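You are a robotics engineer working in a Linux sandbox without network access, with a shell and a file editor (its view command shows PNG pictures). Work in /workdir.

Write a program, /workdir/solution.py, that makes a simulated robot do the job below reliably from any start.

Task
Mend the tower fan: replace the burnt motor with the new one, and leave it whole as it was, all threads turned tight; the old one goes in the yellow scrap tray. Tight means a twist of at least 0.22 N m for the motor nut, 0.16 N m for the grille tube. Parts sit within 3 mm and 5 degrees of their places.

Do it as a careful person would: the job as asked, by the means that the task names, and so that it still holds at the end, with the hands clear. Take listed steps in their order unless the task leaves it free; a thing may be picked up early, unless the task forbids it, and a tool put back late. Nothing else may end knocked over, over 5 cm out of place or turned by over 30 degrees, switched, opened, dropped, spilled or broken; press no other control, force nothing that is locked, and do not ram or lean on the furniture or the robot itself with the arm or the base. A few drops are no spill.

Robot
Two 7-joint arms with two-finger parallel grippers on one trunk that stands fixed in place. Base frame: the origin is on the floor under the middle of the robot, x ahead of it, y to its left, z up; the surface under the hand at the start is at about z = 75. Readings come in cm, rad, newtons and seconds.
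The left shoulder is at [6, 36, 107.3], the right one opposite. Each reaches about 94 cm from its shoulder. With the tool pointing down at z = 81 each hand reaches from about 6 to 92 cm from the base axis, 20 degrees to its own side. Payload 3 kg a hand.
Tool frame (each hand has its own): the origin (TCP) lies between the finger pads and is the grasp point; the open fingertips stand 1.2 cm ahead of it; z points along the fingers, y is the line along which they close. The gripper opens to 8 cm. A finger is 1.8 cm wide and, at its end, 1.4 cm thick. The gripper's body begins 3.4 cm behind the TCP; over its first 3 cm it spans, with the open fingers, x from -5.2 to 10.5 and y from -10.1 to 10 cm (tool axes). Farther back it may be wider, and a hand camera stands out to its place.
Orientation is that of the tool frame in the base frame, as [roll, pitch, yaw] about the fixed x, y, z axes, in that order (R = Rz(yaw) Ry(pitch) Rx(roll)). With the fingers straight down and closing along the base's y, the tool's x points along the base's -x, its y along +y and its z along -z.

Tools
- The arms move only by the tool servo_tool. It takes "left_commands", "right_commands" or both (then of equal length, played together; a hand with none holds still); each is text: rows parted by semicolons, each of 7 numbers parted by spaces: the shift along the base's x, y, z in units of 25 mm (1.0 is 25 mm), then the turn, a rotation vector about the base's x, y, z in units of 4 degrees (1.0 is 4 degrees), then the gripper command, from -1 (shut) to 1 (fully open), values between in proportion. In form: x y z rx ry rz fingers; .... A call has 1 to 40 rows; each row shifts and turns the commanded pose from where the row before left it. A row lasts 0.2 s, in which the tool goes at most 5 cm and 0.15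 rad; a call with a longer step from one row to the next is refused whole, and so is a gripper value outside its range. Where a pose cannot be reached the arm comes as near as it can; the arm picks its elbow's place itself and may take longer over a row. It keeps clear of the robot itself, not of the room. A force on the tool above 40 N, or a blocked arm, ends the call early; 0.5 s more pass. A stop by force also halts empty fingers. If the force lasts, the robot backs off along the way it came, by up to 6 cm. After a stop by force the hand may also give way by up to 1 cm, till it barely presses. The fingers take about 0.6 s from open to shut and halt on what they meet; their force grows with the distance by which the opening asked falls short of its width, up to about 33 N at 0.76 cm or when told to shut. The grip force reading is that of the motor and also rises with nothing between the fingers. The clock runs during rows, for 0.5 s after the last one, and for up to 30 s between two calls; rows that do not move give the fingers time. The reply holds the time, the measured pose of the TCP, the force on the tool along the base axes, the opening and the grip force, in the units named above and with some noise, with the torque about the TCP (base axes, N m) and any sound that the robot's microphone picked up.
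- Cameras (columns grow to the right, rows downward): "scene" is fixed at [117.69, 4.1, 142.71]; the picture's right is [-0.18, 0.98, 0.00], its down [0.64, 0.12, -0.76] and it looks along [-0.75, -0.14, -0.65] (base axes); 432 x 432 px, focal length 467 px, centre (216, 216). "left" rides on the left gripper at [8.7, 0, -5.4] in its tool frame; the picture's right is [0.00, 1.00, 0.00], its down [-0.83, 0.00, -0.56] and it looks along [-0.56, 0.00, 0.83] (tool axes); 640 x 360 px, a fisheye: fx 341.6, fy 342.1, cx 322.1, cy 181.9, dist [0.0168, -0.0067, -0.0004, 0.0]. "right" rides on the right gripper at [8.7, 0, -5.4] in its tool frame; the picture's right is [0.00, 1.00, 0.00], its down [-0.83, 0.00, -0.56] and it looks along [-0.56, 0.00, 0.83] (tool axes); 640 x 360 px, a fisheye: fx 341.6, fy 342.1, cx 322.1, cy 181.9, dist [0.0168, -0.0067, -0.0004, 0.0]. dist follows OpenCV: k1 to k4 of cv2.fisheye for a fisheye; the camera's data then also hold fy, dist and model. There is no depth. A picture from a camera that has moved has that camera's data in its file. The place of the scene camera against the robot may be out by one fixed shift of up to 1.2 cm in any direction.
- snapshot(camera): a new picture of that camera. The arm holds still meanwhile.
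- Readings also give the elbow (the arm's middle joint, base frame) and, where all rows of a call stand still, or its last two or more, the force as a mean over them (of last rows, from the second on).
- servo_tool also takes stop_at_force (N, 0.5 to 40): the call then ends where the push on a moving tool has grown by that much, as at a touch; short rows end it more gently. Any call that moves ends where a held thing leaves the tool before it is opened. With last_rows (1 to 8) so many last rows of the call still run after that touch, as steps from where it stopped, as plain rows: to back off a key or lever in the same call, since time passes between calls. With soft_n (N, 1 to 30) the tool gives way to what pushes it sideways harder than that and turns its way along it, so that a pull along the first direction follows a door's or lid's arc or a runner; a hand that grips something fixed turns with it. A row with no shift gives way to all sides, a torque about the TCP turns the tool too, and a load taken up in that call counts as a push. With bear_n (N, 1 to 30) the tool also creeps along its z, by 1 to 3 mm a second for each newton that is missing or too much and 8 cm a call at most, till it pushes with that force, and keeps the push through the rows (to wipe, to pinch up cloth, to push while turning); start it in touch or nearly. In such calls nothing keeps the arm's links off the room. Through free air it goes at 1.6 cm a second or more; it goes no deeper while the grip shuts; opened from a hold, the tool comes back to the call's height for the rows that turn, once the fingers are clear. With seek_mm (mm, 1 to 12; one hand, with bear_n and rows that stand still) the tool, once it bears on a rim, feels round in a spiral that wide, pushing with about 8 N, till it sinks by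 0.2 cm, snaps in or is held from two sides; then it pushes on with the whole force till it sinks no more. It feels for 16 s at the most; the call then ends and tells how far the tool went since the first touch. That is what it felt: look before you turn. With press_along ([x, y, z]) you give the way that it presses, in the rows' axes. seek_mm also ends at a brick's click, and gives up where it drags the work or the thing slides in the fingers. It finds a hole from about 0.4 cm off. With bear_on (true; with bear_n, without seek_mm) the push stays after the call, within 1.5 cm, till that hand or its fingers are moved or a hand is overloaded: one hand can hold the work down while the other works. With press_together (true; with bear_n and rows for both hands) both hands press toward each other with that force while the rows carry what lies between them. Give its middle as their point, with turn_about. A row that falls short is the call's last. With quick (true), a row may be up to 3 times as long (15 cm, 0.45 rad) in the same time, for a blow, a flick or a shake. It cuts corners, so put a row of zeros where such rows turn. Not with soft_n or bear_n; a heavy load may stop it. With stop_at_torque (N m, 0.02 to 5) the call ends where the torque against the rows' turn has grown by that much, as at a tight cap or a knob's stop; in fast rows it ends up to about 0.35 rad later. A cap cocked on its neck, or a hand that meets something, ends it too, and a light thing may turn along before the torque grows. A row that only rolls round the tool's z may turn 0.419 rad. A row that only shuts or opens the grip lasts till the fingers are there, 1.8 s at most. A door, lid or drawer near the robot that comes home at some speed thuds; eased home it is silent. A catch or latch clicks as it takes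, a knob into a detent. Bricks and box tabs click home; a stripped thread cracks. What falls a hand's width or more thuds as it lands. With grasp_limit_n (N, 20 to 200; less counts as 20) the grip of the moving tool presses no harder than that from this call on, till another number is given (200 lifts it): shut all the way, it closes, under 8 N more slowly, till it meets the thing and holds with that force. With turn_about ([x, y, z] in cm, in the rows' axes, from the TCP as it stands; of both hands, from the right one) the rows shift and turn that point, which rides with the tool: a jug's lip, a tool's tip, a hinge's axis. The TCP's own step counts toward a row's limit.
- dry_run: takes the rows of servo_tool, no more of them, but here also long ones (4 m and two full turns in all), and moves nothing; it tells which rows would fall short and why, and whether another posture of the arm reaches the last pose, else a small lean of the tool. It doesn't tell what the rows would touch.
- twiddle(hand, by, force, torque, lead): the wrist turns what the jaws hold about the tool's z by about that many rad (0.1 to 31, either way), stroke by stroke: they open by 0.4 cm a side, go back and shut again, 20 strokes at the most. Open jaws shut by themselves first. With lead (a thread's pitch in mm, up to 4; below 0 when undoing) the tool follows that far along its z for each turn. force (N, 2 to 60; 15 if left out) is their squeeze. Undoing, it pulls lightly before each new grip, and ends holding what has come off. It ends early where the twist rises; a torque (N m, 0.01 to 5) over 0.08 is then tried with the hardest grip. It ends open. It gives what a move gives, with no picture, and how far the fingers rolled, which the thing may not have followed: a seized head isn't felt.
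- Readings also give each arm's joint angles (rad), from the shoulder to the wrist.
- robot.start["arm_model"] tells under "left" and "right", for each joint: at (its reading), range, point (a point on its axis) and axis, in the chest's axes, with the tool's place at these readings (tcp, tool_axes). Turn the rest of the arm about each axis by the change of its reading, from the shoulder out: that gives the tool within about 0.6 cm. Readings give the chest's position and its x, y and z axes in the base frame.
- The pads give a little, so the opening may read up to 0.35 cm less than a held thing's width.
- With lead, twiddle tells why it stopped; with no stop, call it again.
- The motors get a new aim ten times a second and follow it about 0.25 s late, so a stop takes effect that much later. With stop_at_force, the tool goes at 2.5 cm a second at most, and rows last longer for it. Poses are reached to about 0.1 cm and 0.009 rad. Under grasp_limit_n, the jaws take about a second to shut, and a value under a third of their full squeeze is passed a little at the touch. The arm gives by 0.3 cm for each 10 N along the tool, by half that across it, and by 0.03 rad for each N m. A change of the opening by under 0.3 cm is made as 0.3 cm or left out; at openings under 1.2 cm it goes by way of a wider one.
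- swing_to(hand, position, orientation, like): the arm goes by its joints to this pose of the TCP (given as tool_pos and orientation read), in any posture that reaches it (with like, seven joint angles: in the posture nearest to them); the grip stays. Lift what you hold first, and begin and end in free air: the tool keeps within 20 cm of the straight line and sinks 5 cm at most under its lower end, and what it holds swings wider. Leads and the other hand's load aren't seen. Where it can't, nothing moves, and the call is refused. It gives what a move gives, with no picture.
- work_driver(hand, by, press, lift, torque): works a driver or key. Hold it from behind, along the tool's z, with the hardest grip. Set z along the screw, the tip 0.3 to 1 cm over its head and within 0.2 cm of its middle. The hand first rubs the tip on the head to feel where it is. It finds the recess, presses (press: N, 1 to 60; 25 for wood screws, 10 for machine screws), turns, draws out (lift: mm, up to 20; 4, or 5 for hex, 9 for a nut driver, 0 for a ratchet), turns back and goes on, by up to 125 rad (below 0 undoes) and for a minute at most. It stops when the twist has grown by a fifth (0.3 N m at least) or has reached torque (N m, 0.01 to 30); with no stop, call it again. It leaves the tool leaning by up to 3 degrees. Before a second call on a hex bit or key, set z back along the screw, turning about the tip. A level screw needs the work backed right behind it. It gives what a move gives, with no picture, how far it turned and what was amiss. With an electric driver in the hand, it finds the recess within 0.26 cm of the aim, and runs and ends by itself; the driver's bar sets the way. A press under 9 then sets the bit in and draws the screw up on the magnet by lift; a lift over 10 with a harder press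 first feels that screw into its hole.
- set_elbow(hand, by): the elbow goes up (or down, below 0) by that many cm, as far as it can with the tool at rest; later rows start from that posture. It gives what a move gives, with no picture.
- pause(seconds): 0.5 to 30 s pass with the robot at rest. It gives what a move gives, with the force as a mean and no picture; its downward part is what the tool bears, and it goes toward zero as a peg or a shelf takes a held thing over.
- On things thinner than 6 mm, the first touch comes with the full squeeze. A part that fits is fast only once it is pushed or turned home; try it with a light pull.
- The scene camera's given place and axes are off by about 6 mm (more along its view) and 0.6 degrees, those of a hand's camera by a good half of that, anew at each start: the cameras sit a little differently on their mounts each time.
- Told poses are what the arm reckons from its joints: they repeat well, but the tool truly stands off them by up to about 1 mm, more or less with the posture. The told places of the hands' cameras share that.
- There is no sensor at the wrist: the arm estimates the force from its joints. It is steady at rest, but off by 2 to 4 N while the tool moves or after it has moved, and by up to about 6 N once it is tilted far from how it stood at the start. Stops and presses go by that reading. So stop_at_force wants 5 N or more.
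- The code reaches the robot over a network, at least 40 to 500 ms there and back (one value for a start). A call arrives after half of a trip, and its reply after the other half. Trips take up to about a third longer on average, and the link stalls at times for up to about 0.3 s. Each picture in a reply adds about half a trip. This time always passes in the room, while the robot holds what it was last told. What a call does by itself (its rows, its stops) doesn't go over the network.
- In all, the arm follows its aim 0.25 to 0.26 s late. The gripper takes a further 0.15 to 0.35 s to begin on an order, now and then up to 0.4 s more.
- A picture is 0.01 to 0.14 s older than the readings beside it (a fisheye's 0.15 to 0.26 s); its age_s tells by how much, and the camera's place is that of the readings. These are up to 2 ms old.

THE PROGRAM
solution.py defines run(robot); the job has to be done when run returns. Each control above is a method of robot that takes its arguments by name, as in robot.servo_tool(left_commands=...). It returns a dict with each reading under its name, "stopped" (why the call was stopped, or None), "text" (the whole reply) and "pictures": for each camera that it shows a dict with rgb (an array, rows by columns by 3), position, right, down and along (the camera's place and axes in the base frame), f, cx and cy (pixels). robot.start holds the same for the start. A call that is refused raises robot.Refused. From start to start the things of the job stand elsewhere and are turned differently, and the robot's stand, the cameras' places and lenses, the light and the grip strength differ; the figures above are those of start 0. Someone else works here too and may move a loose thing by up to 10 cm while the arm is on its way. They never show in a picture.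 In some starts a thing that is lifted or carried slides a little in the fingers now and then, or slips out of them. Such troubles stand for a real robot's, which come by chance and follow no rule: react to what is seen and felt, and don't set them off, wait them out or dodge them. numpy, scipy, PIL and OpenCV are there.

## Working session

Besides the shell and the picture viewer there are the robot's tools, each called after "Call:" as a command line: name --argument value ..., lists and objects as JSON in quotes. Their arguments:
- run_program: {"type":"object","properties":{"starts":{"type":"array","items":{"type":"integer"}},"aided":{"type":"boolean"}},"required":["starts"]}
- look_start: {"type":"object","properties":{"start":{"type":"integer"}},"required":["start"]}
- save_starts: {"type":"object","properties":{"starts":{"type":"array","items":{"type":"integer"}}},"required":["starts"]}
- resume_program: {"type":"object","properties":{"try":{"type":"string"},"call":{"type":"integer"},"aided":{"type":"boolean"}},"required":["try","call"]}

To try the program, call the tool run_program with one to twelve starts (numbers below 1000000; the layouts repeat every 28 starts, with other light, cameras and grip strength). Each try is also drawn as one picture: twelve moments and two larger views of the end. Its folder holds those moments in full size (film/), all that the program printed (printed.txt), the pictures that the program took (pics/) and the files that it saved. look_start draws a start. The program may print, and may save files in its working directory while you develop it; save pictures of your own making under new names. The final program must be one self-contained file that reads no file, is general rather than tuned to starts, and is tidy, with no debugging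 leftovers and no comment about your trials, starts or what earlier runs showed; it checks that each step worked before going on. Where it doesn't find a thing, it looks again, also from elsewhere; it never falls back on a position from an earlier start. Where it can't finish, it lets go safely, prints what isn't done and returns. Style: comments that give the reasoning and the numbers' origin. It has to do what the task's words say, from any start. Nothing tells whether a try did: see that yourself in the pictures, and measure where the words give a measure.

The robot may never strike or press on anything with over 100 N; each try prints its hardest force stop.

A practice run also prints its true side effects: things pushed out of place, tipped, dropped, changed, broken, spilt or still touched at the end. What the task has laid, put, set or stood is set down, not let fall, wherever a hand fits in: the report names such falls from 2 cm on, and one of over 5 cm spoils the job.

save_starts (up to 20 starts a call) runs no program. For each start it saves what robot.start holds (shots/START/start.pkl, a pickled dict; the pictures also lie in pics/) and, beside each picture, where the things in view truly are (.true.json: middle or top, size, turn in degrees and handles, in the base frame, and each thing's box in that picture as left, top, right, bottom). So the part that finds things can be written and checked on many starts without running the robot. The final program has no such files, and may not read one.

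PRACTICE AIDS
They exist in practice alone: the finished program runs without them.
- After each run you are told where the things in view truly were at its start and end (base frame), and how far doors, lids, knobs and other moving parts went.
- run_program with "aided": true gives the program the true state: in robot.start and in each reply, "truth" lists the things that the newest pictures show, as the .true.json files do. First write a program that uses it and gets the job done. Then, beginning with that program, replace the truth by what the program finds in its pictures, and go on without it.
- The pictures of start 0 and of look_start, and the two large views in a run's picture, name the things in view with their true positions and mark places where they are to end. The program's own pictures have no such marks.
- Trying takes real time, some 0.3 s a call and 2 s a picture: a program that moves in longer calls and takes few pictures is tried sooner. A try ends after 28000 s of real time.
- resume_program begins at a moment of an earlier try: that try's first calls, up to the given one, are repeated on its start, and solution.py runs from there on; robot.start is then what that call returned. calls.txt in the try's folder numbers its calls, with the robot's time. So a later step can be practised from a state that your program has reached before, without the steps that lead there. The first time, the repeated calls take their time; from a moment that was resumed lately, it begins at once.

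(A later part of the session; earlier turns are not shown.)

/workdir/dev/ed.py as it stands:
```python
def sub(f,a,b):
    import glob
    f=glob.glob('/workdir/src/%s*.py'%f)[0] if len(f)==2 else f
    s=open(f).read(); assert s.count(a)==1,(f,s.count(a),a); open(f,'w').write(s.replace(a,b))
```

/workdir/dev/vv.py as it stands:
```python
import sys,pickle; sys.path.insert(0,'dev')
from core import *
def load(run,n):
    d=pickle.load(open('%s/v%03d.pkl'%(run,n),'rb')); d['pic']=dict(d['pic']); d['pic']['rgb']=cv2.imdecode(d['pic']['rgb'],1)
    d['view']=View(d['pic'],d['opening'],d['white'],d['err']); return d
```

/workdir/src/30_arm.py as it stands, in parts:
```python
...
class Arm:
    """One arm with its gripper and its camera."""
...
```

Call:
run_program --starts '[1,3,4,8]' --aided true

```text
start 1: the program ran to its end; ended at 709 s after 384 calls; force stops 0; side effects: none; picture: runs/027_start1/film.png
truly, at the start (base frame, cm): tower fan base middle [74.3, 4.8, 77.0], turned -137.0 degrees; new motor middle [68.3, 20.1, 77.4], turned -168.0 degrees; blower drum middle [74.3, 4.8, 86.5], turned -137.0 degrees; grille tube middle [74.3, 4.8, 84.2], turned -137.0 degrees; top cap middle [74.3, 4.8, 91.5], turned -137.0 degrees; yellow scrap tray top [54.6, 0.3, 75.4], turned -122.0 degrees; yellow scrap tray middle [54.6, 0.3, 76.7], turned -122.0 degrees
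truly, at the end (base frame, cm): tower fan base middle [76.6, 4.0, 77.0], turned 100.0 degrees; blower drum middle [76.7, 4.0, 86.5], turned 114.0 degrees; grille tube middle [76.6, 4.0, 84.2], turned -5.0 degrees; top cap middle [76.6, 4.0, 91.5], turned -89.0 degrees; burnt motor middle [54.5, 0.4, 77.8], turned -146.0 degrees; yellow scrap tray top [54.6, 0.3, 75.4], turned -122.0 degrees
[383] The fan is mended.
[384] REAL 1835 s, cpu 14 s, calls 384, pics 64

start 3: the program ran to its end; ended at 752 s after 397 calls; force stops 0; side effects: none; picture: runs/027_start3/film.png
truly, at the start (base frame, cm): tower fan base middle [77.0, 13.6, 77.0], turned -151.0 degrees; new motor middle [63.4, 12.8, 77.4], turned 68.0 degrees; blower drum middle [77.0, 13.6, 86.5], turned -151.0 degrees; grille tube middle [77.0, 13.6, 84.2], turned -151.0 degrees; top cap middle [77.0, 13.6, 91.5], turned -151.0 degrees; yellow scrap tray top [59.5, -8.2, 75.4], turned -170.0 degrees; yellow scrap tray middle [59.5, -8.2, 76.7], turned -170.0 degrees
truly, at the end (base frame, cm): tower fan base middle [76.9, 12.6, 77.0], turned -32.0 degrees; blower drum middle [76.8, 12.6, 86.5], turned -18.0 degrees; grille tube middle [76.9, 12.6, 84.2], turned -59.0 degrees; top cap middle [76.9, 12.6, 91.5], turned 154.0 degrees; burnt motor middle [58.8, -8.3, 77.8], turned 173.0 degrees; yellow scrap tray top [59.5, -8.2, 75.4], turned -170.0 degrees
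[396] The fan is mended.
[397] REAL 1938 s, cpu 13 s, calls 397, pics 60

start 4: the program ran to its end; ended at 714 s after 333 calls; force stops 0; side effects: none; picture: runs/027_start4/film.png
truly, at the start (base frame, cm): tower fan base middle [73.5, 18.3, 77.0], turned -117.0 degrees; new motor middle [65.1, 27.5, 77.4], turned 106.0 degrees; blower drum middle [73.5, 18.3, 86.5], turned -117.0 degrees; grille tube middle [73.5, 18.3, 84.2], turned -117.0 degrees; top cap middle [73.5, 18.3, 91.5], turned -117.0 degrees; yellow scrap tray top [66.0, -9.6, 75.4], turned -107.0 degrees; yellow scrap tray middle [66.0, -9.6, 76.7], turned -107.0 degrees
truly, at the end (base frame, cm): tower fan base middle [74.3, 17.8, 77.0], turned -129.0 degrees; blower drum middle [74.2, 17.8, 86.5], turned -128.0 degrees; grille tube middle [74.3, 17.8, 84.2], turned 175.0 degrees; top cap middle [74.3, 17.8, 91.5], turned 169.0 degrees; burnt motor middle [65.9, -9.7, 77.8], turned -128.0 degrees; yellow scrap tray top [66.0, -9.6, 75.4], turned -107.0 degrees
[332] The fan is mended.
[333] REAL 1598 s, cpu 14 s, calls 333, pics 61

start 8: the program ran to its end; ended at 849 s after 469 calls; force stops 0; side effects: none; picture: runs/027_start8/film.png
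truly, at the start (base frame, cm): tower fan base middle [79.2, 10.0, 77.0], turned -129.0 degrees; new motor middle [62.0, -7.7, 77.4], turned -3.0 degrees; blower drum middle [79.2, 10.0, 86.5], turned -129.0 degrees; grille tube middle [79.2, 10.0, 84.2], turned -129.0 degrees; top cap middle [79.2, 10.0, 91.5], turned -129.0 degrees; yellow scrap tray top [82.2, -25.3, 75.4], turned -81.0 degrees
truly, at the end (base frame, cm): tower fan base middle [79.2, 9.7, 77.0], turned -129.0 degrees; blower drum middle [79.2, 9.6, 86.5], turned -129.0 degrees; motor nut middle [79.2, 9.7, 79.6], turned 29.0 degrees; grille tube middle [70.1, 24.0, 81.6], turned -134.0 degrees; top cap middle [70.1, 24.0, 88.9], turned -134.0 degrees; burnt motor middle [82.2, -25.3, 77.8], turned -97.0 degrees; yellow scrap tray top [82.2, -25.3, 75.4], turned -81.0 degrees
[164] again: the burnt motor was not where it was expected
[336] again: the base is not where it was expected
[354] again: the base is not where it was expected
[372] again: the base is not where it was expected
[390] again: the base is not where it was expected
[408] again: the base is not where it was expected
[426] again: the base is not where it was expected
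[444] again: the base is not where it was expected
[462] again: the base is not where it was expected
[462] Not done: fitting the grille tube, and all that follows it (the base is not where it was expected).
[469] REAL 1965 s, cpu 24 s, calls 469, pics 109
```

```bash
cd /workdir
for s in 1; do awk '/fitting the motor nut/,/fitting the blower/' runs/027_start$s/log.txt | grep -v " n1 " | cut -c4-165; done
```

```text
ting the motor nut
#200 358s(3) l n10 d[-10.6    7.25  -4.01] t32 -> [64.04 12.1  81.26] y7.3 l0.2 F[ 0.1  0.6 -1. ] T[-0.22 -0.07  0.04] w6.14 
#201 look 
   sight motor nut [64.06 12.12 75.  ] e0.68 c0.99 err[0.06 0.12 0.  ] tilt0 yaw61.0
#202 359s(1) l n3 d[0.02 0.02 0.01] t0 -> [64.09 12.14 81.24] y7.8 l-0.2 F[-0.1  0.5 -1. ] T[-0.16 -0.09  0.03] w6.14 
#203 362s(3) l n9 d[-0.03 -0.02 -3.74] t0 -> [64.08 12.14 77.47] y7.8 l-0.2 F[-0.5 -0.7 -0.8] T[0.1  0.05 0.05] w6.14 stop_at_force=8 
#205 366s(5) l n7 d[0.  0.  1.6] t0 -> [64.09 12.11 79.12] y7.8 l-0.2 F[ 0.5 -0.8 -1.8] T[ 0.06  0.1  -0.16] w4.43 stop_at_force=15 
#206 look 
   held motor nut change [ 0.1   0.   -0.16] -0.2deg e0.58 c0.98 fit err[0.08 0.12 0.  ] tilt0 yaw60.0 nominal err[ 0.18  0.13 -0.16] tilt0 yaw60.0
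#207 368s(6) l n9 d[0.   0.   7.25] t0 -> [64.08 12.15 86.36] y7.8 l0.1 F[-0.2 -0.2 -3.1] T[0.05 0.02 0.01] w4.45 
#208 look 
   held motor nut change [ 0.05  0.   -0.11] -1.6deg e0.55 c0.87 fit err[ 0.06  0.03 -0.04] tilt1 yaw60.0 nominal err[ 0.14  0.05 -0.15] tilt1 yaw60.0
#209 371s(6) l n9 d[10.62 -7.27  0.01] t-32 -> [74.66  4.92 86.35] y-24.2 l-0.4 F[ 0.  -0.5 -0.8] T[-0.06  0.13 -0.06] w4.45 
#210 look 
   held motor nut change [ 0.07  0.   -0.12] -1.2deg e0.56 c0.89 fit err[0.1  0.09 0.  ] tilt0 yaw28.0 nominal err[ 0.17  0.05 -0.12] tilt0 yaw28.0
   sight base [74.68  4.88 75.  ] e0.91 c1.00 err[0.08 0.08 0.  ] tilt0 yaw-134.0
#211 373s(4) l n4 d[ 0.04 -0.04 -0.98] t0 -> [74.76  4.85 85.36] y-24.2 l-0.4 F[ 0.7 -0.1 -0.9] T[-0.07  0.05 -0.08] w4.45 
#212 374s(3) l n3 d[-0.06  0.03 -0.19] t0 -> [74.67  4.85 85.2 ] y-24.2 l-0.4 F[ 0.6  0.8 -1.2] T[-0.2   0.18  0.06] w4.45 
#213 376s(5) l n6 d[ 0.03  0.03 -2.13] t0 -> [74.78  4.86 83.1 ] y-24.2 l-0.4 F[-0.7  1.  -0.5] T[-0.14  0.    0.06] w4.45 stop_at_force=6 
#214 377s(2) l n2 d[-0.08  0.02 -0.13] t0 -> [74.7   4.9  82.92] y-24.2 l-0.4 F[-1.   1.2 -0.4] T[-0.31 -0.13  0.14] w4.45 
#215 381s(10) l n16 d[ 0.   -0.02 -2.25] t0 -> [74.71  4.82 81.  ] y-24.2 l-0.5 F[-0.1  0.8 -1.3] T[-0.18 -0.09  0.05] w4.43 stop_at_force=6 stopped in row 16 (le
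#217 384s(2) l n6 d[0.   0.   4.41] t0 -> [74.7   4.83 85.41] y-24.2 l-0.3 F[-0.5  0.8 -1.7] T[-0.2  -0.06  0.07] w6.14 
#218 look 
   sight base [74.67  4.89 75.  ] e0.88 c1.00 err[0.07 0.09 0.  ] tilt0 yaw-134.0
   sight motor nut [74.66  4.92 78.64] e0.66 c0.89 err[0.06 0.12 0.04] tilt0 yaw28.0
#220 386s(1) l n3 d[-0.03  0.06  0.  ] t0 -> [74.7   4.83 85.41] y-24.2 l-0.3 F[-0.5  0.7 -1.6] T[-0.19 -0.05  0.08] w6.14 
#221 look 
   sight base [74.68  4.89 75.  ] e0.87 c1.00 err[0.08 0.09 0.  ] tilt0 yaw-134.0
   sight motor nut [74.66  4.92 78.63] e0.65 c0.92 err[0.06 0.12 0.03] tilt0 yaw28.0
#222 388s(2) l n3 d[-0.04  0.09 -0.01] t0 -> [74.64  4.94 85.4 ] y-24.2 l0.1 F[-0.2  1.2 -1. ] T[-0.43  0.01 -0.11] w6.14 
#223 390s(4) l n10 d[ 0.02 -0.02 -4.27] t0 -> [74.65  4.92 81.19] y-24.2 l0.1 F[ 0.4  1.2 -0.1] T[-0.27 -0.04  0.11] w6.14 stop_at_force=8 
#225 393s(2) l n6 d[0.  0.  0.4] t95 -> [74.63  4.99 81.55] y70.7 l0.1 F[ 0.7  0.7 -1. ] T[-0.09  0.12  0.02] w6.14 
#226 394s(1) l n2 d[ 0.05 -0.1  -0.45] t0 -> [74.66  4.86 81.14] y70.5 l0.1 F[ 0.2  1.6 -1.5] T[-0.19 -0.1   0.07] w6.14 
#228 398s(4) l n4 d[0. 0. 0.] t0 -> [74.67  4.86 81.14] y70.5 l0.1 F[-7.3  5.1 14.1] T[-0.05 -0.02  0.1 ] w4.36 bear_n=13 
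#229 404s(22) l n32 d[0. 0. 0.] t-260 -> [74.73  4.82 80.99] y170.9 l0.2 F[-7.   2.9 12.9] T[-0.25  0.02  0.05] w4.36 bear_n=13 stop_at_torque=0.28 
#231 409s(5) l n13 d[0.   0.   1.25] t260 -> [74.68  4.92 81.47] y71.1 l0.2 F[-1.   1.3 -1.7] T[-0.22 -0.17  0.  ] w6.16 
#232 410s(1) l n2 d[-0.   -0.03 -0.49] t0 -> [74.68  4.85 81.03] y70.7 l0.1 F[ 0.2  1.7 -1.4] T[-0.25 -0.08  0.14] w6.16 
#234 414s(4) l n4 d[0. 0. 0.] t0 -> [74.7   4.86 80.93] y70.7 l0.1 F[-8.1  5.2 14.1] T[-0.25  0.14  0.03] w4.45 bear_n=13 
#235 423s(30) l n32 d[0. 0. 0.] t-260 -> [74.82  4.8  80.78] y170.4 l0.3 F[-7.2  3.  14.1] T[-0.12 -0.17  0.01] w4.45 bear_n=13 stop_at_torque=0.28 
#237 429s(4) l n13 d[0.   0.   1.25] t260 -> [74.71  4.84 81.1 ] y71.2 l0.2 F[ 0.   0.1 -2.5] T[-0.07 -0.01  0.06] w6.16 
#238 430s(1) l n2 d[-0.03  0.05 -0.42] t0 -> [74.68  4.86 80.7 ] y70.6 l0.2 F[ 0.7  0.  -1.5] T[-0.07  0.09 -0.14] w6.16 
#240 433s(5) l n4 d[0. 0. 0.] t0 -> [74.7   4.83 80.7 ] y70.6 l0.2 F[-6.5  2.2 13. ] T[-0.1   0.16  0.16] w4.39 bear_n=13 
#241 440s(29) l n32 d[0. 0. 0.] t-260 -> [74.71  4.85 80.53] y170.4 l0.3 F[-4.4  2.7 13. ] T[-0.16 -0.09 -0.06] w4.39 bear_n=13 stop_at_torque=0.28 
#243 445s(4) l n13 d[0.   0.   1.25] t260 -> [74.69  4.91 80.92] y71.0 l0.2 F[-0.1  0.5 -1.7] T[-0.29 -0.2   0.06] w6.19 
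#244 446s(1) l n2 d[-0.01 -0.02 -0.38] t0 -> [74.67  4.89 80.54] y70.5 l0.1 F[-0.3  0.6 -1.9] T[-0.09 -0.02  0.08] w6.19 
#246 449s(6) l n4 d[0. 0. 0.] t0 -> [74.67  4.87 80.54] y70.5 l0.1 F[-7.5  4.1 13. ] T[-0.11  0.1   0.16] w4.34 bear_n=13 
#247 456s(30) l n32 d[0. 0. 0.] t-260 -> [74.72  4.87 80.4 ] y170.8 l0.3 F[-4.9  5.3 14.4] T[-0.56  0.06  0.33] w4.34 bear_n=13 stop_at_torque=0.28 
#248 458s(7) l n6 d[0. 0. 0.] t-3 -> [74.73  4.86 80.4 ] y167.8 l0.4 F[-3.9  4.7 13.3] T[-0.32  0.29  0.22] w4.34 bear_n=15 
#249 460s(7) l n6 d[0. 0. 0.] t-3 -> [74.75  4.85 80.4 ] y164.7 l0.3 F[-6.5  4.2 15.8] T[-0.07  0.    0.22] w4.34 bear_n=15 
#250 462s(7) l n6 d[0. 0. 0.] t-3 -> [74.76  4.85 80.39] y161.7 l0.4 F[-4.9  4.9 16.7] T[-0.31  0.43  0.06] w4.34 bear_n=15 
#252 467s(5) l n14 d[0.   0.   1.38] t269 -> [74.65  4.91 80.79] y71.3 l-0.0 F[ 0.4 -0.3 -0.3] T[-0.14 -0.09  0.05] w6.14 
#253 468s(1) l n2 d[ 0.03 -0.02 -0.29] t0 -> [74.63  4.89 80.51] y70.8 l0.0 F[0.3 0.1 0.1] T[0.05 0.   0.08] w6.14 
#255 471s(5) l n4 d[0. 0. 0.] t0 -> [74.64  4.87 80.52] y70.8 l0.0 F[-5.   2.9 12.2] T[0.15 0.24 0.13] w4.41 bear_n=13 
#256 473s(7) l n32 d[0. 0. 0.] t-260 -> [74.81  4.79 80.48] y20.2 l-0.3 F[-2.2 -0.2  1.2] T[-0.01  0.08  0.05] w4.41 bear_n=13 stop_at_torque=0.28 stopped in row 
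#257 475s(6) l n6 d[0. 0. 0.] t-3 -> [74.89  4.79 80.5 ] y17.4 l-0.6 F[-4.   3.  14.6] T[0.04 0.08 0.24] w4.41 bear_n=15 
#258 477s(6) l n6 d[0. 0. 0.] t-3 -> [74.99  4.75 80.47] y14.5 l-0.5 F[-3.5  4.1 16.4] T[-0.04  0.08  0.37] w4.41 bear_n=15 
#259 479s(7) l n6 d[0. 0. 0.] t-3 -> [75.01  4.73 80.46] y11.9 l-0.5 F[-0.5  3.  14. ] T[-0.25  0.18  0.32] w4.41 bear_n=15 
#260 480s(6) l n6 d[0. 0. 0.] t-3 -> [75.04  4.7  80.45] y8.7 l-0.5 F[-1.5  3.4 14.1] T[-0.17  0.05  0.54] w4.41 bear_n=15 
#262 485s(3) l n8 d[0.   0.   5.93] t0 -> [74.83  4.71 85.41] y7.8 l-0.1 F[ 0.   1.2 -0.8] T[-0.23 -0.02 -0.07] w6.21 
#263 look 
   sight base [75.04  4.73 75.  ] e0.90 c1.00 err[0.04 0.13 0.  ] tilt0 yaw-146.0
   sight motor nut [75.03  4.73 78.01] e0.77 c0.80 err[0.03 0.13 0.01] tilt0 yaw-2.0
ting the blower drum
```

```bash
cd /workdir && ls && wc -l src/*.py dev/wrap.py && ls runs | tail -20
```

```text
build.sh
dev
lib0.py
mk.sh
mont.py
ov.py
pics
runs
shots
solution.py
src
start0
v
   61 src/00_head.py
  121 src/10_parts.py
   95 src/20_view.py
  182 src/25_fit.py
  158 src/30_arm.py
  206 src/40_room.py
  206 src/50_look.py
  474 src/60_job.py
   60 dev/wrap.py
 1563 total
024_start1
024_start10
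024_start11
024_start2
024_start3
024_start4
024_start5
024_start6
024_start7
024_start8
024_start9
025_start11
025_start2
025_start3
025_start4
026_start3
027_start1
027_start3
027_start4
027_start8
```

```bash
cd /workdir && cat src/60_job.py
```

```text
# ---------------------------------------------------------------- the job

LEANS = (0, -12, -22, 30, 40)               # a lean lengthens the reach; beyond -22 the camera nears the table
ATTEMPTS = 8
THREAD_START = 0.6                          # a part that lies on its thread is this far over its seat
# Pressed down with 15 N the base holds about 0.5 N m before it slips on the table.  That is twice
# what the threads need, and less than what harms them.
TIGHT = 0.36


def nominal_hold(part, lean):
    """An upright part's pose in the tool frame.  A leaning hand grips higher, as its fingers' corners dip."""
    sin, cos = np.sin(np.radians(lean)), np.cos(np.radians(lean))
    axis = np.array([sin, 0, -cos])
    return Pose(-(part.grip + 0.9 * abs(sin)) * axis, axis)


class Job(Bench):
    def __init__(self, robot):
        super().__init__(robot)
        self.fitter = None                          # the arm that works on the fan
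        self.screwed = {NUT, TUBE}                  # the parts that are on their threads

    def attempt(self, step, *args):
        """Do a step, and begin it again after a mishap."""
        mishap = None
        for _ in range(ATTEMPTS):
            try:
                if mishap:
                    self.recover()
                return step(*args)
            except Mishap as error:
                mishap = error
                print("again:", mishap)
        raise Unfinished(str(mishap))

    def survey(self):
        """Find the fan, the new motor and the tray, and calibrate the camera of the arm nearer the fan."""
        room = self.room
        middle = np.append(np.mean([arm.pos[:2] for arm in self.arms], axis=0), TABLE) + [12, 0, 0]
        for view in [arm.view(self.robot.start) for arm in self.arms]:
            room.tray = room.tray or search_tray(view)
            for part in (BASE, NEW_MOTOR):
                if part not in room.loose:
                    self.pick_out(view, part, middle, 50)
            room.take_in(view)
        self.use(self.nearer_arm(room.loose[BASE].foot if BASE in room.loose else middle))
        if BASE not in room.loose:
            self.attempt(self.find, BASE, middle)
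        self.attempt(self.calibrate, BASE)
        self.fitter = self.arm
        if NEW_MOTOR not in room.loose:
            self.attempt(self.find, NEW_MOTOR, middle)
        if room.tray is None:
            self.attempt(self.find_tray, middle)

    # ---- choosing poses

    def best_tool(self, arm, part, hold, *feet):
        """The least cramped yaw for holding the part at all of these feet: its cost and the first pose."""
        best = np.inf, None
        for roll in range(-135, 136, 15):
            tools = [tool_for(hold, foot, arm.middle_yaw(feet[0]) + roll) for foot in feet]
            cost = abs(roll + ROLL_MIDDLE[arm.side]) / 150
            for tool in tools:
                cost += self.room.crowding(arm, tool, part) + max(1.5 - arm.spare_reach(tool), 0)
            best = min(best, (cost, tools[0]), key=lambda choice: choice[0])
        return best

    def shaft_way(self, part):
        """The part's foot in the fan, and where it is lifted clear of what stays there."""
        foot = self.room.loose[BASE].foot
        return foot + part.seat * UP, np.append(foot[:2], self.room.top(part) + CLEAR)

    def landing(self, arm, part, hold, place):
        """The best pose for putting the part, held so, in the "fan", in the "tray" or on the "table"."""
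        room = self.room
        if place == "fan":
            # Only the tube has to be lifted so high that it may take a lean to reach.
            suits = arm is self.fitter and abs(hold.axis[0]) < (0.4 if part is TUBE else 0.1)
            return self.best_tool(arm, part, hold, *self.shaft_way(part)) if suits else (np.inf, None)
        if place == "tray":
            options = sorted(((0.2 * np.linalg.norm(local), room.tray.place(local))
                              for local in grid(np.linspace(-3.5, 3.5, 5), [-1.5, 0, 1.5], [TRAY_FLOOR])),
                             key=lambda option: option[0])
        else:
            # The arm that takes it on must reach it with the fingers straight down.
            taker = self.nearer_arm(room.tray.centre) if part is OLD_MOTOR else self.fitter
            start = self.held_pose(arm.tool).foot if self.held else room.pose(part).foot
            options = [(cost, spot) for cost, spot in room.spots(part, start)
                       if all(40 < apart(spot, a.shoulder) < 76 for a in (arm, taker))]
        best = np.inf, None
        for extra, foot in options[:40]:
            if extra < best[0]:
                cost, tool = self.best_tool(arm, part, hold, foot)
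                best = min(best, (extra + cost, tool), key=lambda choice: choice[0])
        return best

    def plan(self, part, place):
        """Arm, gripping pose and hold for taking the part there, or for taking it to a nearer spot first."""
        in_fan, choices = part in self.room.stack, []
        feet = self.shaft_way(part) if in_fan else [self.room.pose(part).foot]
        for arm in [self.fitter] if in_fan else self.arms:
            for lean in LEANS[:3 if part is TUBE else 1 if in_fan else None]:
                hold = nominal_hold(part, lean)
                cost, tool = self.best_tool(arm, part, hold, *feet)
                cost += abs(lean) / 12 + 2 * (arm is not self.arm)
                if cost < min([c[0] for c in choices] + [np.inf]):
                    onward = 0 if place == "table" else self.landing(arm, part, hold, place)[0]
                    detour = 8 if in_fan else 1000
                    choices += [(cost + onward, arm, tool, hold, place), (cost + detour, arm, tool, hold, "table")]
        if not choices:
            raise Unfinished(f"no hand gets at the {part.name}")
        return min(choices, key=lambda choice: choice[0])[1:]

    def hover(self, part, tool):
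        """The pose over the gripping pose from which the fingers clear the part."""
        top = self.room.top() if part in self.room.stack else self.room.pose(part).foot[2] + part.height
        return self.arm.drawn_in(tool.at_height(top + 1.5 + CLEAR))

    # ---- gripping and letting go

    def straddle(self, part, tool, hold):
        """Go over the part, measure it and put the open fingers round it; gives its pose."""
        arm = self.arm
        arm.set_opening(part.width + PLAY)
        self.travel(self.hover(part, tool))
        pose = self.confirm(part)
        planned, tool = tool, tool_for(hold, pose.foot, tool.yaw)
        if apart(planned.pos, tool.pos) > 1:
            raise Mishap(f"the {part.name} has been moved")
        arm.go(self.hover(part, tool))
        if arm.shift(tool.pos - arm.pos, stop_at_force=8) and arm.pos[2] > tool.pos[2] + 0.3:
            raise Mishap(f"the hand met something on its way down to the {part.name}")
        return pose

    def close_on(self, part):
        self.arm.set_opening(0)
        if abs(self.arm.opening - part.width) > 0.3:
            raise Mishap(f"the fingers closed to {self.arm.opening:.1f} cm, not on the {part.name}")

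    def cap_is_off(self):
        return self.fitter.sounds[-1:] == ["pop"]

    def press_cap(self):
        """Press the gripped cap home on the tube; push fits take 24 N at the most."""
        self.arm.play([], 12, bear_n=26)
        self.arm.sounds.clear()

    def take(self, part, tool, hold):
        """Grip the part and lift it a little."""
        arm, room = self.arm, self.room
        pose = self.straddle(part, tool, hold)
        self.close_on(part)
        if part is TUBE and self.cap_is_off():
            self.press_cap()
        from_fan = part in room.stack
        room.remove(part)
        # The pads centre the part between them; along them it stays where it was seen.
        self.held = part
        self.hold = Pose((pose.foot - arm.pos) @ arm.rot * [1, 0, 1], pose.axis @ arm.rot * [1, 0, 1])
        if arm.shift(CLEAR * UP, 0.3, stop_at_force=15):
            raise Mishap(f"the {part.name} is stuck")
        view = self.look()
        if from_fan and part.pitch and (self.cap_is_off() or self.base_is_lifted(view)):
            self.screwed.add(part)
            raise Mishap(f"the {part.name} is still on its thread")
        self.check_hold(view)

    def base_is_lifted(self, view):
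        foot, shape = self.room.loose[BASE].foot, self.room.shape(BASE)
        seen = best_sighting(measure(view, shape, Pose(foot + lift * UP), self.hiding(BASE), (0.3, 0.3, 0.3, 0, 0, 0))
                             for lift in (0, CLEAR))
        return seen is not None and seen.pose.foot[2] > TABLE + CLEAR / 2

    def check_hold(self, view):
        """Make sure that the held part has not slid or turned in the fingers by more than a fit may err."""
        part, was = self.held, self.hold
        if part is TUBE and self.cap_is_off():
            raise Mishap("the cap came off the tube")
        now = self.sight_held(view) if abs(self.arm.opening - part.width) < 0.5 else None
        if now is None:
            raise Mishap(f"the {part.name} is not seen in the fingers")
        slide = max(np.linalg.norm(now.at(height) - was.at(height)) for height in (0, part.grip))
        if slide > 0.45 or np.degrees(np.arccos(min(now.axis @ was.axis, 1))) > 7:
            self.hold = now
            raise Mishap(f"the {part.name} slid in the fingers")

    def carry(self, tool):
        """Take the held part to this pose, with a look at it after a long climb."""
        arm, height = self.arm, self.cruise_height(tool)
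        if height > arm.pos[2] + 3:
            arm.go(arm.drawn_in(arm.tool.at_height(height)), step=1.5)
            self.check_hold(self.look())
        self.travel(tool)

    def rise_from(self, part):
        self.arm.set_opening(part.width + PLAY)
        self.arm.go(self.hover(part, self.arm.tool), step=1.5)

    def let_go(self, pose=None):
        """Open the fingers and rise from the held part, which stands at this pose or else is in the fan."""
        part, self.held = self.held, None
        self.room.put(part, pose)
        self.rise_from(part)

    def set_down(self, place):
        """Stand the held part in the "tray" or on the "table"."""
        arm, room, part = self.arm, self.room, self.held
        tool = self.landing(arm, part, self.hold, place)[1]
        if tool is None:
            raise Mishap(f"there is no room for the {part.name} in the {place}")
        self.carry(tool.raised(CLEAR + (TRAY_HEIGHT - TRAY_FLOOR) * (place == "tray")))
        tray, view = room.tray, self.look()
        self.check_hold(view)
        if place == "tray" and tray.is_gone(view, self.hiding()):
            if room.tray is tray:
                self.find_tray(tray.centre)
            return self.set_down(place)
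        arm.lower_to(tool.pos[2] + 0.7)
        met = arm.lower_to(tool.pos[2] - 0.7, 0.12, 5)
        pose = self.held_pose(arm.tool)
        if met and arm.pos[2] > tool.pos[2] + 0.6:
            room.bar(pose.foot)
            raise Mishap(f"something is under the {part.name}")
        return self.let_go(Pose(np.append(pose.foot[:2], TABLE + TRAY_FLOOR * (place == "tray"))))

    def insert(self):
        """Put the held part in its place on the fan; a threaded part stays where its thread begins."""
        arm, room, part = self.arm, self.room, self.held
        tool = self.landing(arm, part, self.hold, "fan")[1]
        if tool is None:
            raise Mishap(f"the hand has no room to put the {part.name} in")
        top = room.top()
        self.carry(tool.raised(top + CLEAR - TABLE - part.seat))
        view = self.look()
        self.check_hold(view)
        base = self.sight(view, BASE)
        if base is None or apart(base.foot, self.held_pose(tool).foot) > 1.5:
            raise Mishap("the base is not where it was expected")

        def way_to(height):
            return np.append(base.foot[:2], height) - arm.pos - arm.rot @ self.hold.foot

        rest = TABLE + part.seat + THREAD_START * bool(part.pitch)
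        arm.shift(way_to(top + 0.6), 0.4)
        arm.shift(way_to(top + 0.4), 0.2)
        if top > rest + 3 and not arm.shift(way_to(rest + 2), stop_at_force=6):
            arm.shift(way_to(rest + 1.9), 0.2)
        arm.shift(way_to(rest - 0.4), 0.15, stop_at_force=6)
        for options in ({"bear_n": 7}, {"bear_n": 9, "seek_mm": 3}):
            if way_to(rest)[2] < -0.4:
                arm.play([], 8, press_along=[0, 0, -1], **options)
        if way_to(rest)[2] < -0.4:
            arm.shift((top + CLEAR - self.held_pose(arm.tool).foot[2]) * UP)
            raise Mishap(f"the {part.name} does not go in")
        self.let_go()

    def recover(self):
        """After a mishap: put down what is still held, and free the hand."""
        arm, room, part = self.arm, self.room, self.held
        if part is None:
            arm.set_opening(max(arm.asked_opening, arm.opening + PLAY))
            if arm.pos[2] < LOOKOUT - 8:
                arm.go(arm.drawn_in(arm.tool.raised(7)), step=1.5)
            return
        foot = self.held_pose(arm.tool).foot
        over_fan = apart(foot, room.loose[BASE].foot) < 1.5
        cap_only = part is TUBE and self.cap_is_off()
        if arm.opening < part.width - 0.6:
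            # It has left the fingers.  The next look tells where it really is.
            self.let_go(None if over_fan else Pose(np.append(foot[:2], TABLE)))
            self.find(part, foot)
        elif cap_only or over_fan and foot[2] < room.top() + 0.5:
            arm.lower_to(arm.pos[2] - (foot[2] - TABLE - part.seat * over_fan) - 0.5, 0.25, 6)
            if cap_only:
                self.press_cap()
            self.let_go(None if over_fan else Pose(np.append(foot[:2], TABLE)))
        else:
            self.set_down("table")

    # ---- threads

    def reach_for_thread(self, part):
        """Put the open fingers round the part; gives its height over its seat and the yaws to turn between."""
        room, arm = self.room, self.fitter
        self.use(arm)
        hold = Pose(part.turning_grip * UP, -UP)
        centre = room.pose(part).at(part.turning_grip)
        yaws = arm.middle_yaw(centre) + np.arange(-120, 141, 10)
        balls = (arm_balls(arm, Tool(centre, yaw), part.width + PLAY) for yaw in yaws)
        free = np.array([room.gaps(*b, BASE).min() > 0.7 for b in balls] + [False])
        runs = [(start, start + np.argmin(free[start:]) - 1) for start in np.flatnonzero(free)]
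        first, last = yaws[list(max(runs + [(0, 0)], key=lambda run: run[1] - run[0]))]
        if last - first < 60:
            raise Unfinished(f"the hand has no room to turn the {part.name}")
        pose = self.straddle(part, Tool(centre, np.clip(arm.tool.yaw, first, last)), hold)
        return pose.foot[2] - TABLE - part.seat, first, last

    def regrip(self, part, yaw, higher=0.0):
        """Open, turn the wrist to this yaw and close again, at the height that the part has reached."""
        arm = self.arm
        arm.set_opening(part.width + PLAY)
        lowest = TABLE + part.seat + part.turning_grip
        height = np.clip(arm.pos[2], lowest, lowest + part.pitch * part.turns) + higher
        arm.sag += 0.4                              # a palm that rubs on the cap would turn the tube along
        arm.spin(yaw - arm.tool.yaw, 22)
        arm.shift(np.append(self.room.loose[BASE].foot[:2], height) - arm.pos)
        self.close_on(part)

    def unscrew(self, part):
        """Turn the part off its thread, with over half a turn to spare, and leave it lying on the thread."""
        arm = self.fitter
        lift, first, last = self.reach_for_thread(part)
        total = 360 * (part.turns * np.clip(1 - lift / THREAD_START, 0.15, 1) + 0.55)
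        count = int(np.ceil(total / (last - first)))
        for stroke in range(count):
            self.regrip(part, last - total / count)
            if stroke == 0:
                # Press before the first turn, or the base would turn instead.
                arm.play([], 6, bear_n=18)
            if arm.spin(last - arm.tool.yaw, 18 if stroke else 12, bear_n=10 if stroke else 18):
                raise Mishap(f"the hand was stopped in unscrewing the {part.name}")
        self.rise_from(part)
        if self.confirm(part).foot[2] < TABLE + part.seat + THREAD_START - 0.2:
            raise Mishap(f"the {part.name} has not come up its thread")
        self.screwed.discard(part)

    def twist(self):
        """The torque against a clockwise turn."""
        return self.arm.reading("ft_torque")[2]

    def proves_tight(self):
        """Turn on in small steps; tight is a twist that stays high, since single readings scatter by 0.1 N m."""
        twists = []
        while len(twists) < 6:
            self.arm.spin(-3, 2, 4, bear_n=15)
            twists.append(self.twist())
            if len(twists) >= 3 and np.mean(twists[-3:]) > TIGHT:
                return True
            if len(twists) >= 2 and np.mean(twists[-2:]) < 0.6 * TIGHT:
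                break
        return False

    def tighten(self, part):
        """Turn the part down its thread until it is tight."""
        arm = self.fitter
        self.bring(part, "fan")
        _, first, last = self.reach_for_thread(part)
        self.screwed.add(part)
        left, start = 360 * (part.turns + 2), first
        while True:
            if start < first + 20:
                self.regrip(part, last)
                arm.play([], 4, bear_n=13)
            start = arm.tool.yaw
            stopped = arm.spin(first - start, 9, 3, bear_n=13, stop_at_torque=0.28)
            if (stopped or self.twist() > 0.8 * TIGHT) and self.proves_tight():
                break
            left, start = left - max(start - arm.tool.yaw, 10), arm.tool.yaw
            if left < 0:
                raise Mishap(f"the {part.name} does not get tight")
        if part is TUBE:
            self.regrip(part, arm.tool.yaw, part.grip - part.turning_grip)
            self.press_cap()
        self.rise_from(part)
        if self.confirm(part).foot[2] > TABLE + part.seat + 0.25:
            self.hop(part, "table")
            raise Mishap(f"the {part.name} went tight short of its seat")

    # ---- whole steps

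    def hop(self, part, place):
        if part in self.screwed:
            self.unscrew(part)
        arm, tool, hold, place = self.plan(part, place)
        self.use(arm)
        if not arm.calibrated:
            self.calibrate(part)
            tool = tool_for(hold, self.room.pose(part).foot, tool.yaw)
        self.take(part, tool, hold)
        if place == "fan":
            self.insert()
        else:
            self.set_down(place)

    def bring(self, part, place):
        """Bring the part to the "table", the "tray" or the "fan", and see that it is there."""
        room = self.room
        for _ in range(3):
            if room.place_of(part) != place:
                self.hop(part, place)
        if room.place_of(part) != place:
            raise Mishap(f"the {part.name} did not get to the {place}")
        if apart(self.arm.pos, room.pose(part).foot) > 4:
            self.travel(self.hover(part, self.plan(part, "table")[1]))
        pose = self.confirm(part)
        if place == "fan" and pose.foot[2] > TABLE + part.seat + THREAD_START * bool(part.pitch) + 0.3:
            self.hop(part, "table")
            raise Mishap(f"the {part.name} did not sit home")

    def working_spot(self):
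        """The nearest place for the fan at which the hand gets over it and can turn beside the leaflet."""
        room, arm, foot = self.room, self.fitter, self.room.loose[BASE].foot
        highest = (room.top() + 1.5 + CLEAR - TABLE) * UP

        def suits(spot, spare, margin):
            return arm.spare_reach(Tool(spot + highest, 0)) > spare and room.margin("air", spot) > margin

        if suits(foot, 0.4, 7.5):
            return None
        for spot in sorted(disc_points(foot, 18, 1), key=lambda spot: apart(spot, foot)):
            way = np.linspace(foot, spot, 8)[1:] + 1.5 * UP
            if (suits(spot, 2, 9) and room.margin("table", spot) > BASE.radius + 2
                    and room.gaps(way, BASE.radius, BASE).min() > 0.7):
                return spot
        raise Unfinished("the fan cannot be brought within reach")

    def carry_fan(self, spot):
        """Carry the whole fan by its cap to this spot, just over the table and without turning it."""
        arm, room = self.arm, self.room
        feet = [foot + TUBE.seat * UP for foot in (room.loose[BASE].foot, spot)]
        choices = []
        for lean in (0, -12, -22):
            hold = nominal_hold(TUBE, lean)
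            cost, tool = self.best_tool(arm, TUBE, hold, *feet)
            choices.append((cost + abs(lean) / 4, tool, hold))
        cost, tool, hold = min(choices, key=lambda choice: choice[0])
        if tool is None:
            raise Unfinished("the fan is out of reach")
        self.straddle(TUBE, tool, hold)
        self.close_on(TUBE)
        tool, way = arm.tool, spot - room.loose[BASE].foot
        arm.shift(0.7 * UP, 0.15)
        if not self.cap_is_off():
            arm.shift(way, 0.4, stop_at_force=12)
        arm.lower_to(tool.pos[2] - 0.1, 0.12, 10)
        self.press_cap()
        room.loose[BASE] = Pose(room.loose[BASE].foot + (arm.pos - tool.pos) * [1, 1, 0])
        self.rise_from(TUBE)
        if apart(self.confirm(TUBE).foot, spot) > 1.2:
            raise Mishap("the fan did not come along")

    def steps(self):
        """The steps of the job, each with what it does."""
        yield "finding the fan, the new motor and the tray", self.survey
        home, spot = self.room.loose[BASE].foot, self.working_spot()
        if spot is not None:
            yield "bringing the fan within reach", lambda: self.attempt(self.carry_fan, spot)
        for part in (TUBE, DRUM, NUT, SLEEVE):
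            yield f"taking off the {part.name}", lambda: self.attempt(self.bring, part, "table")
        yield "putting the burnt motor in the tray", lambda: self.attempt(self.bring, OLD_MOTOR, "tray")
        for part in (NEW_MOTOR, SLEEVE, NUT, DRUM, TUBE):
            yield f"fitting the {part.name}", lambda: (self.attempt(self.tighten, part) if part.pitch else
                                                       self.attempt(self.bring, part, "fan"))
        if spot is not None:
            yield "putting the fan back in its place", lambda: self.attempt(self.carry_fan, home)


def run(robot):
    job, doing = Job(robot), "starting"
    try:
        for doing, step in job.steps():
            print(doing)
            step()
        print("The fan is mended.")
    except (Unfinished, robot.Refused) as error:
        print(f"Not done: {doing}, and all that follows it ({error}).")
    try:
        if job.held or job.arm.asked_opening == 0:
            job.attempt(job.recover)
        job.attempt(job.withdraw)
    except (Unfinished, robot.Refused) as error:
        print(f"The hand could not be drawn back ({error}).")
```

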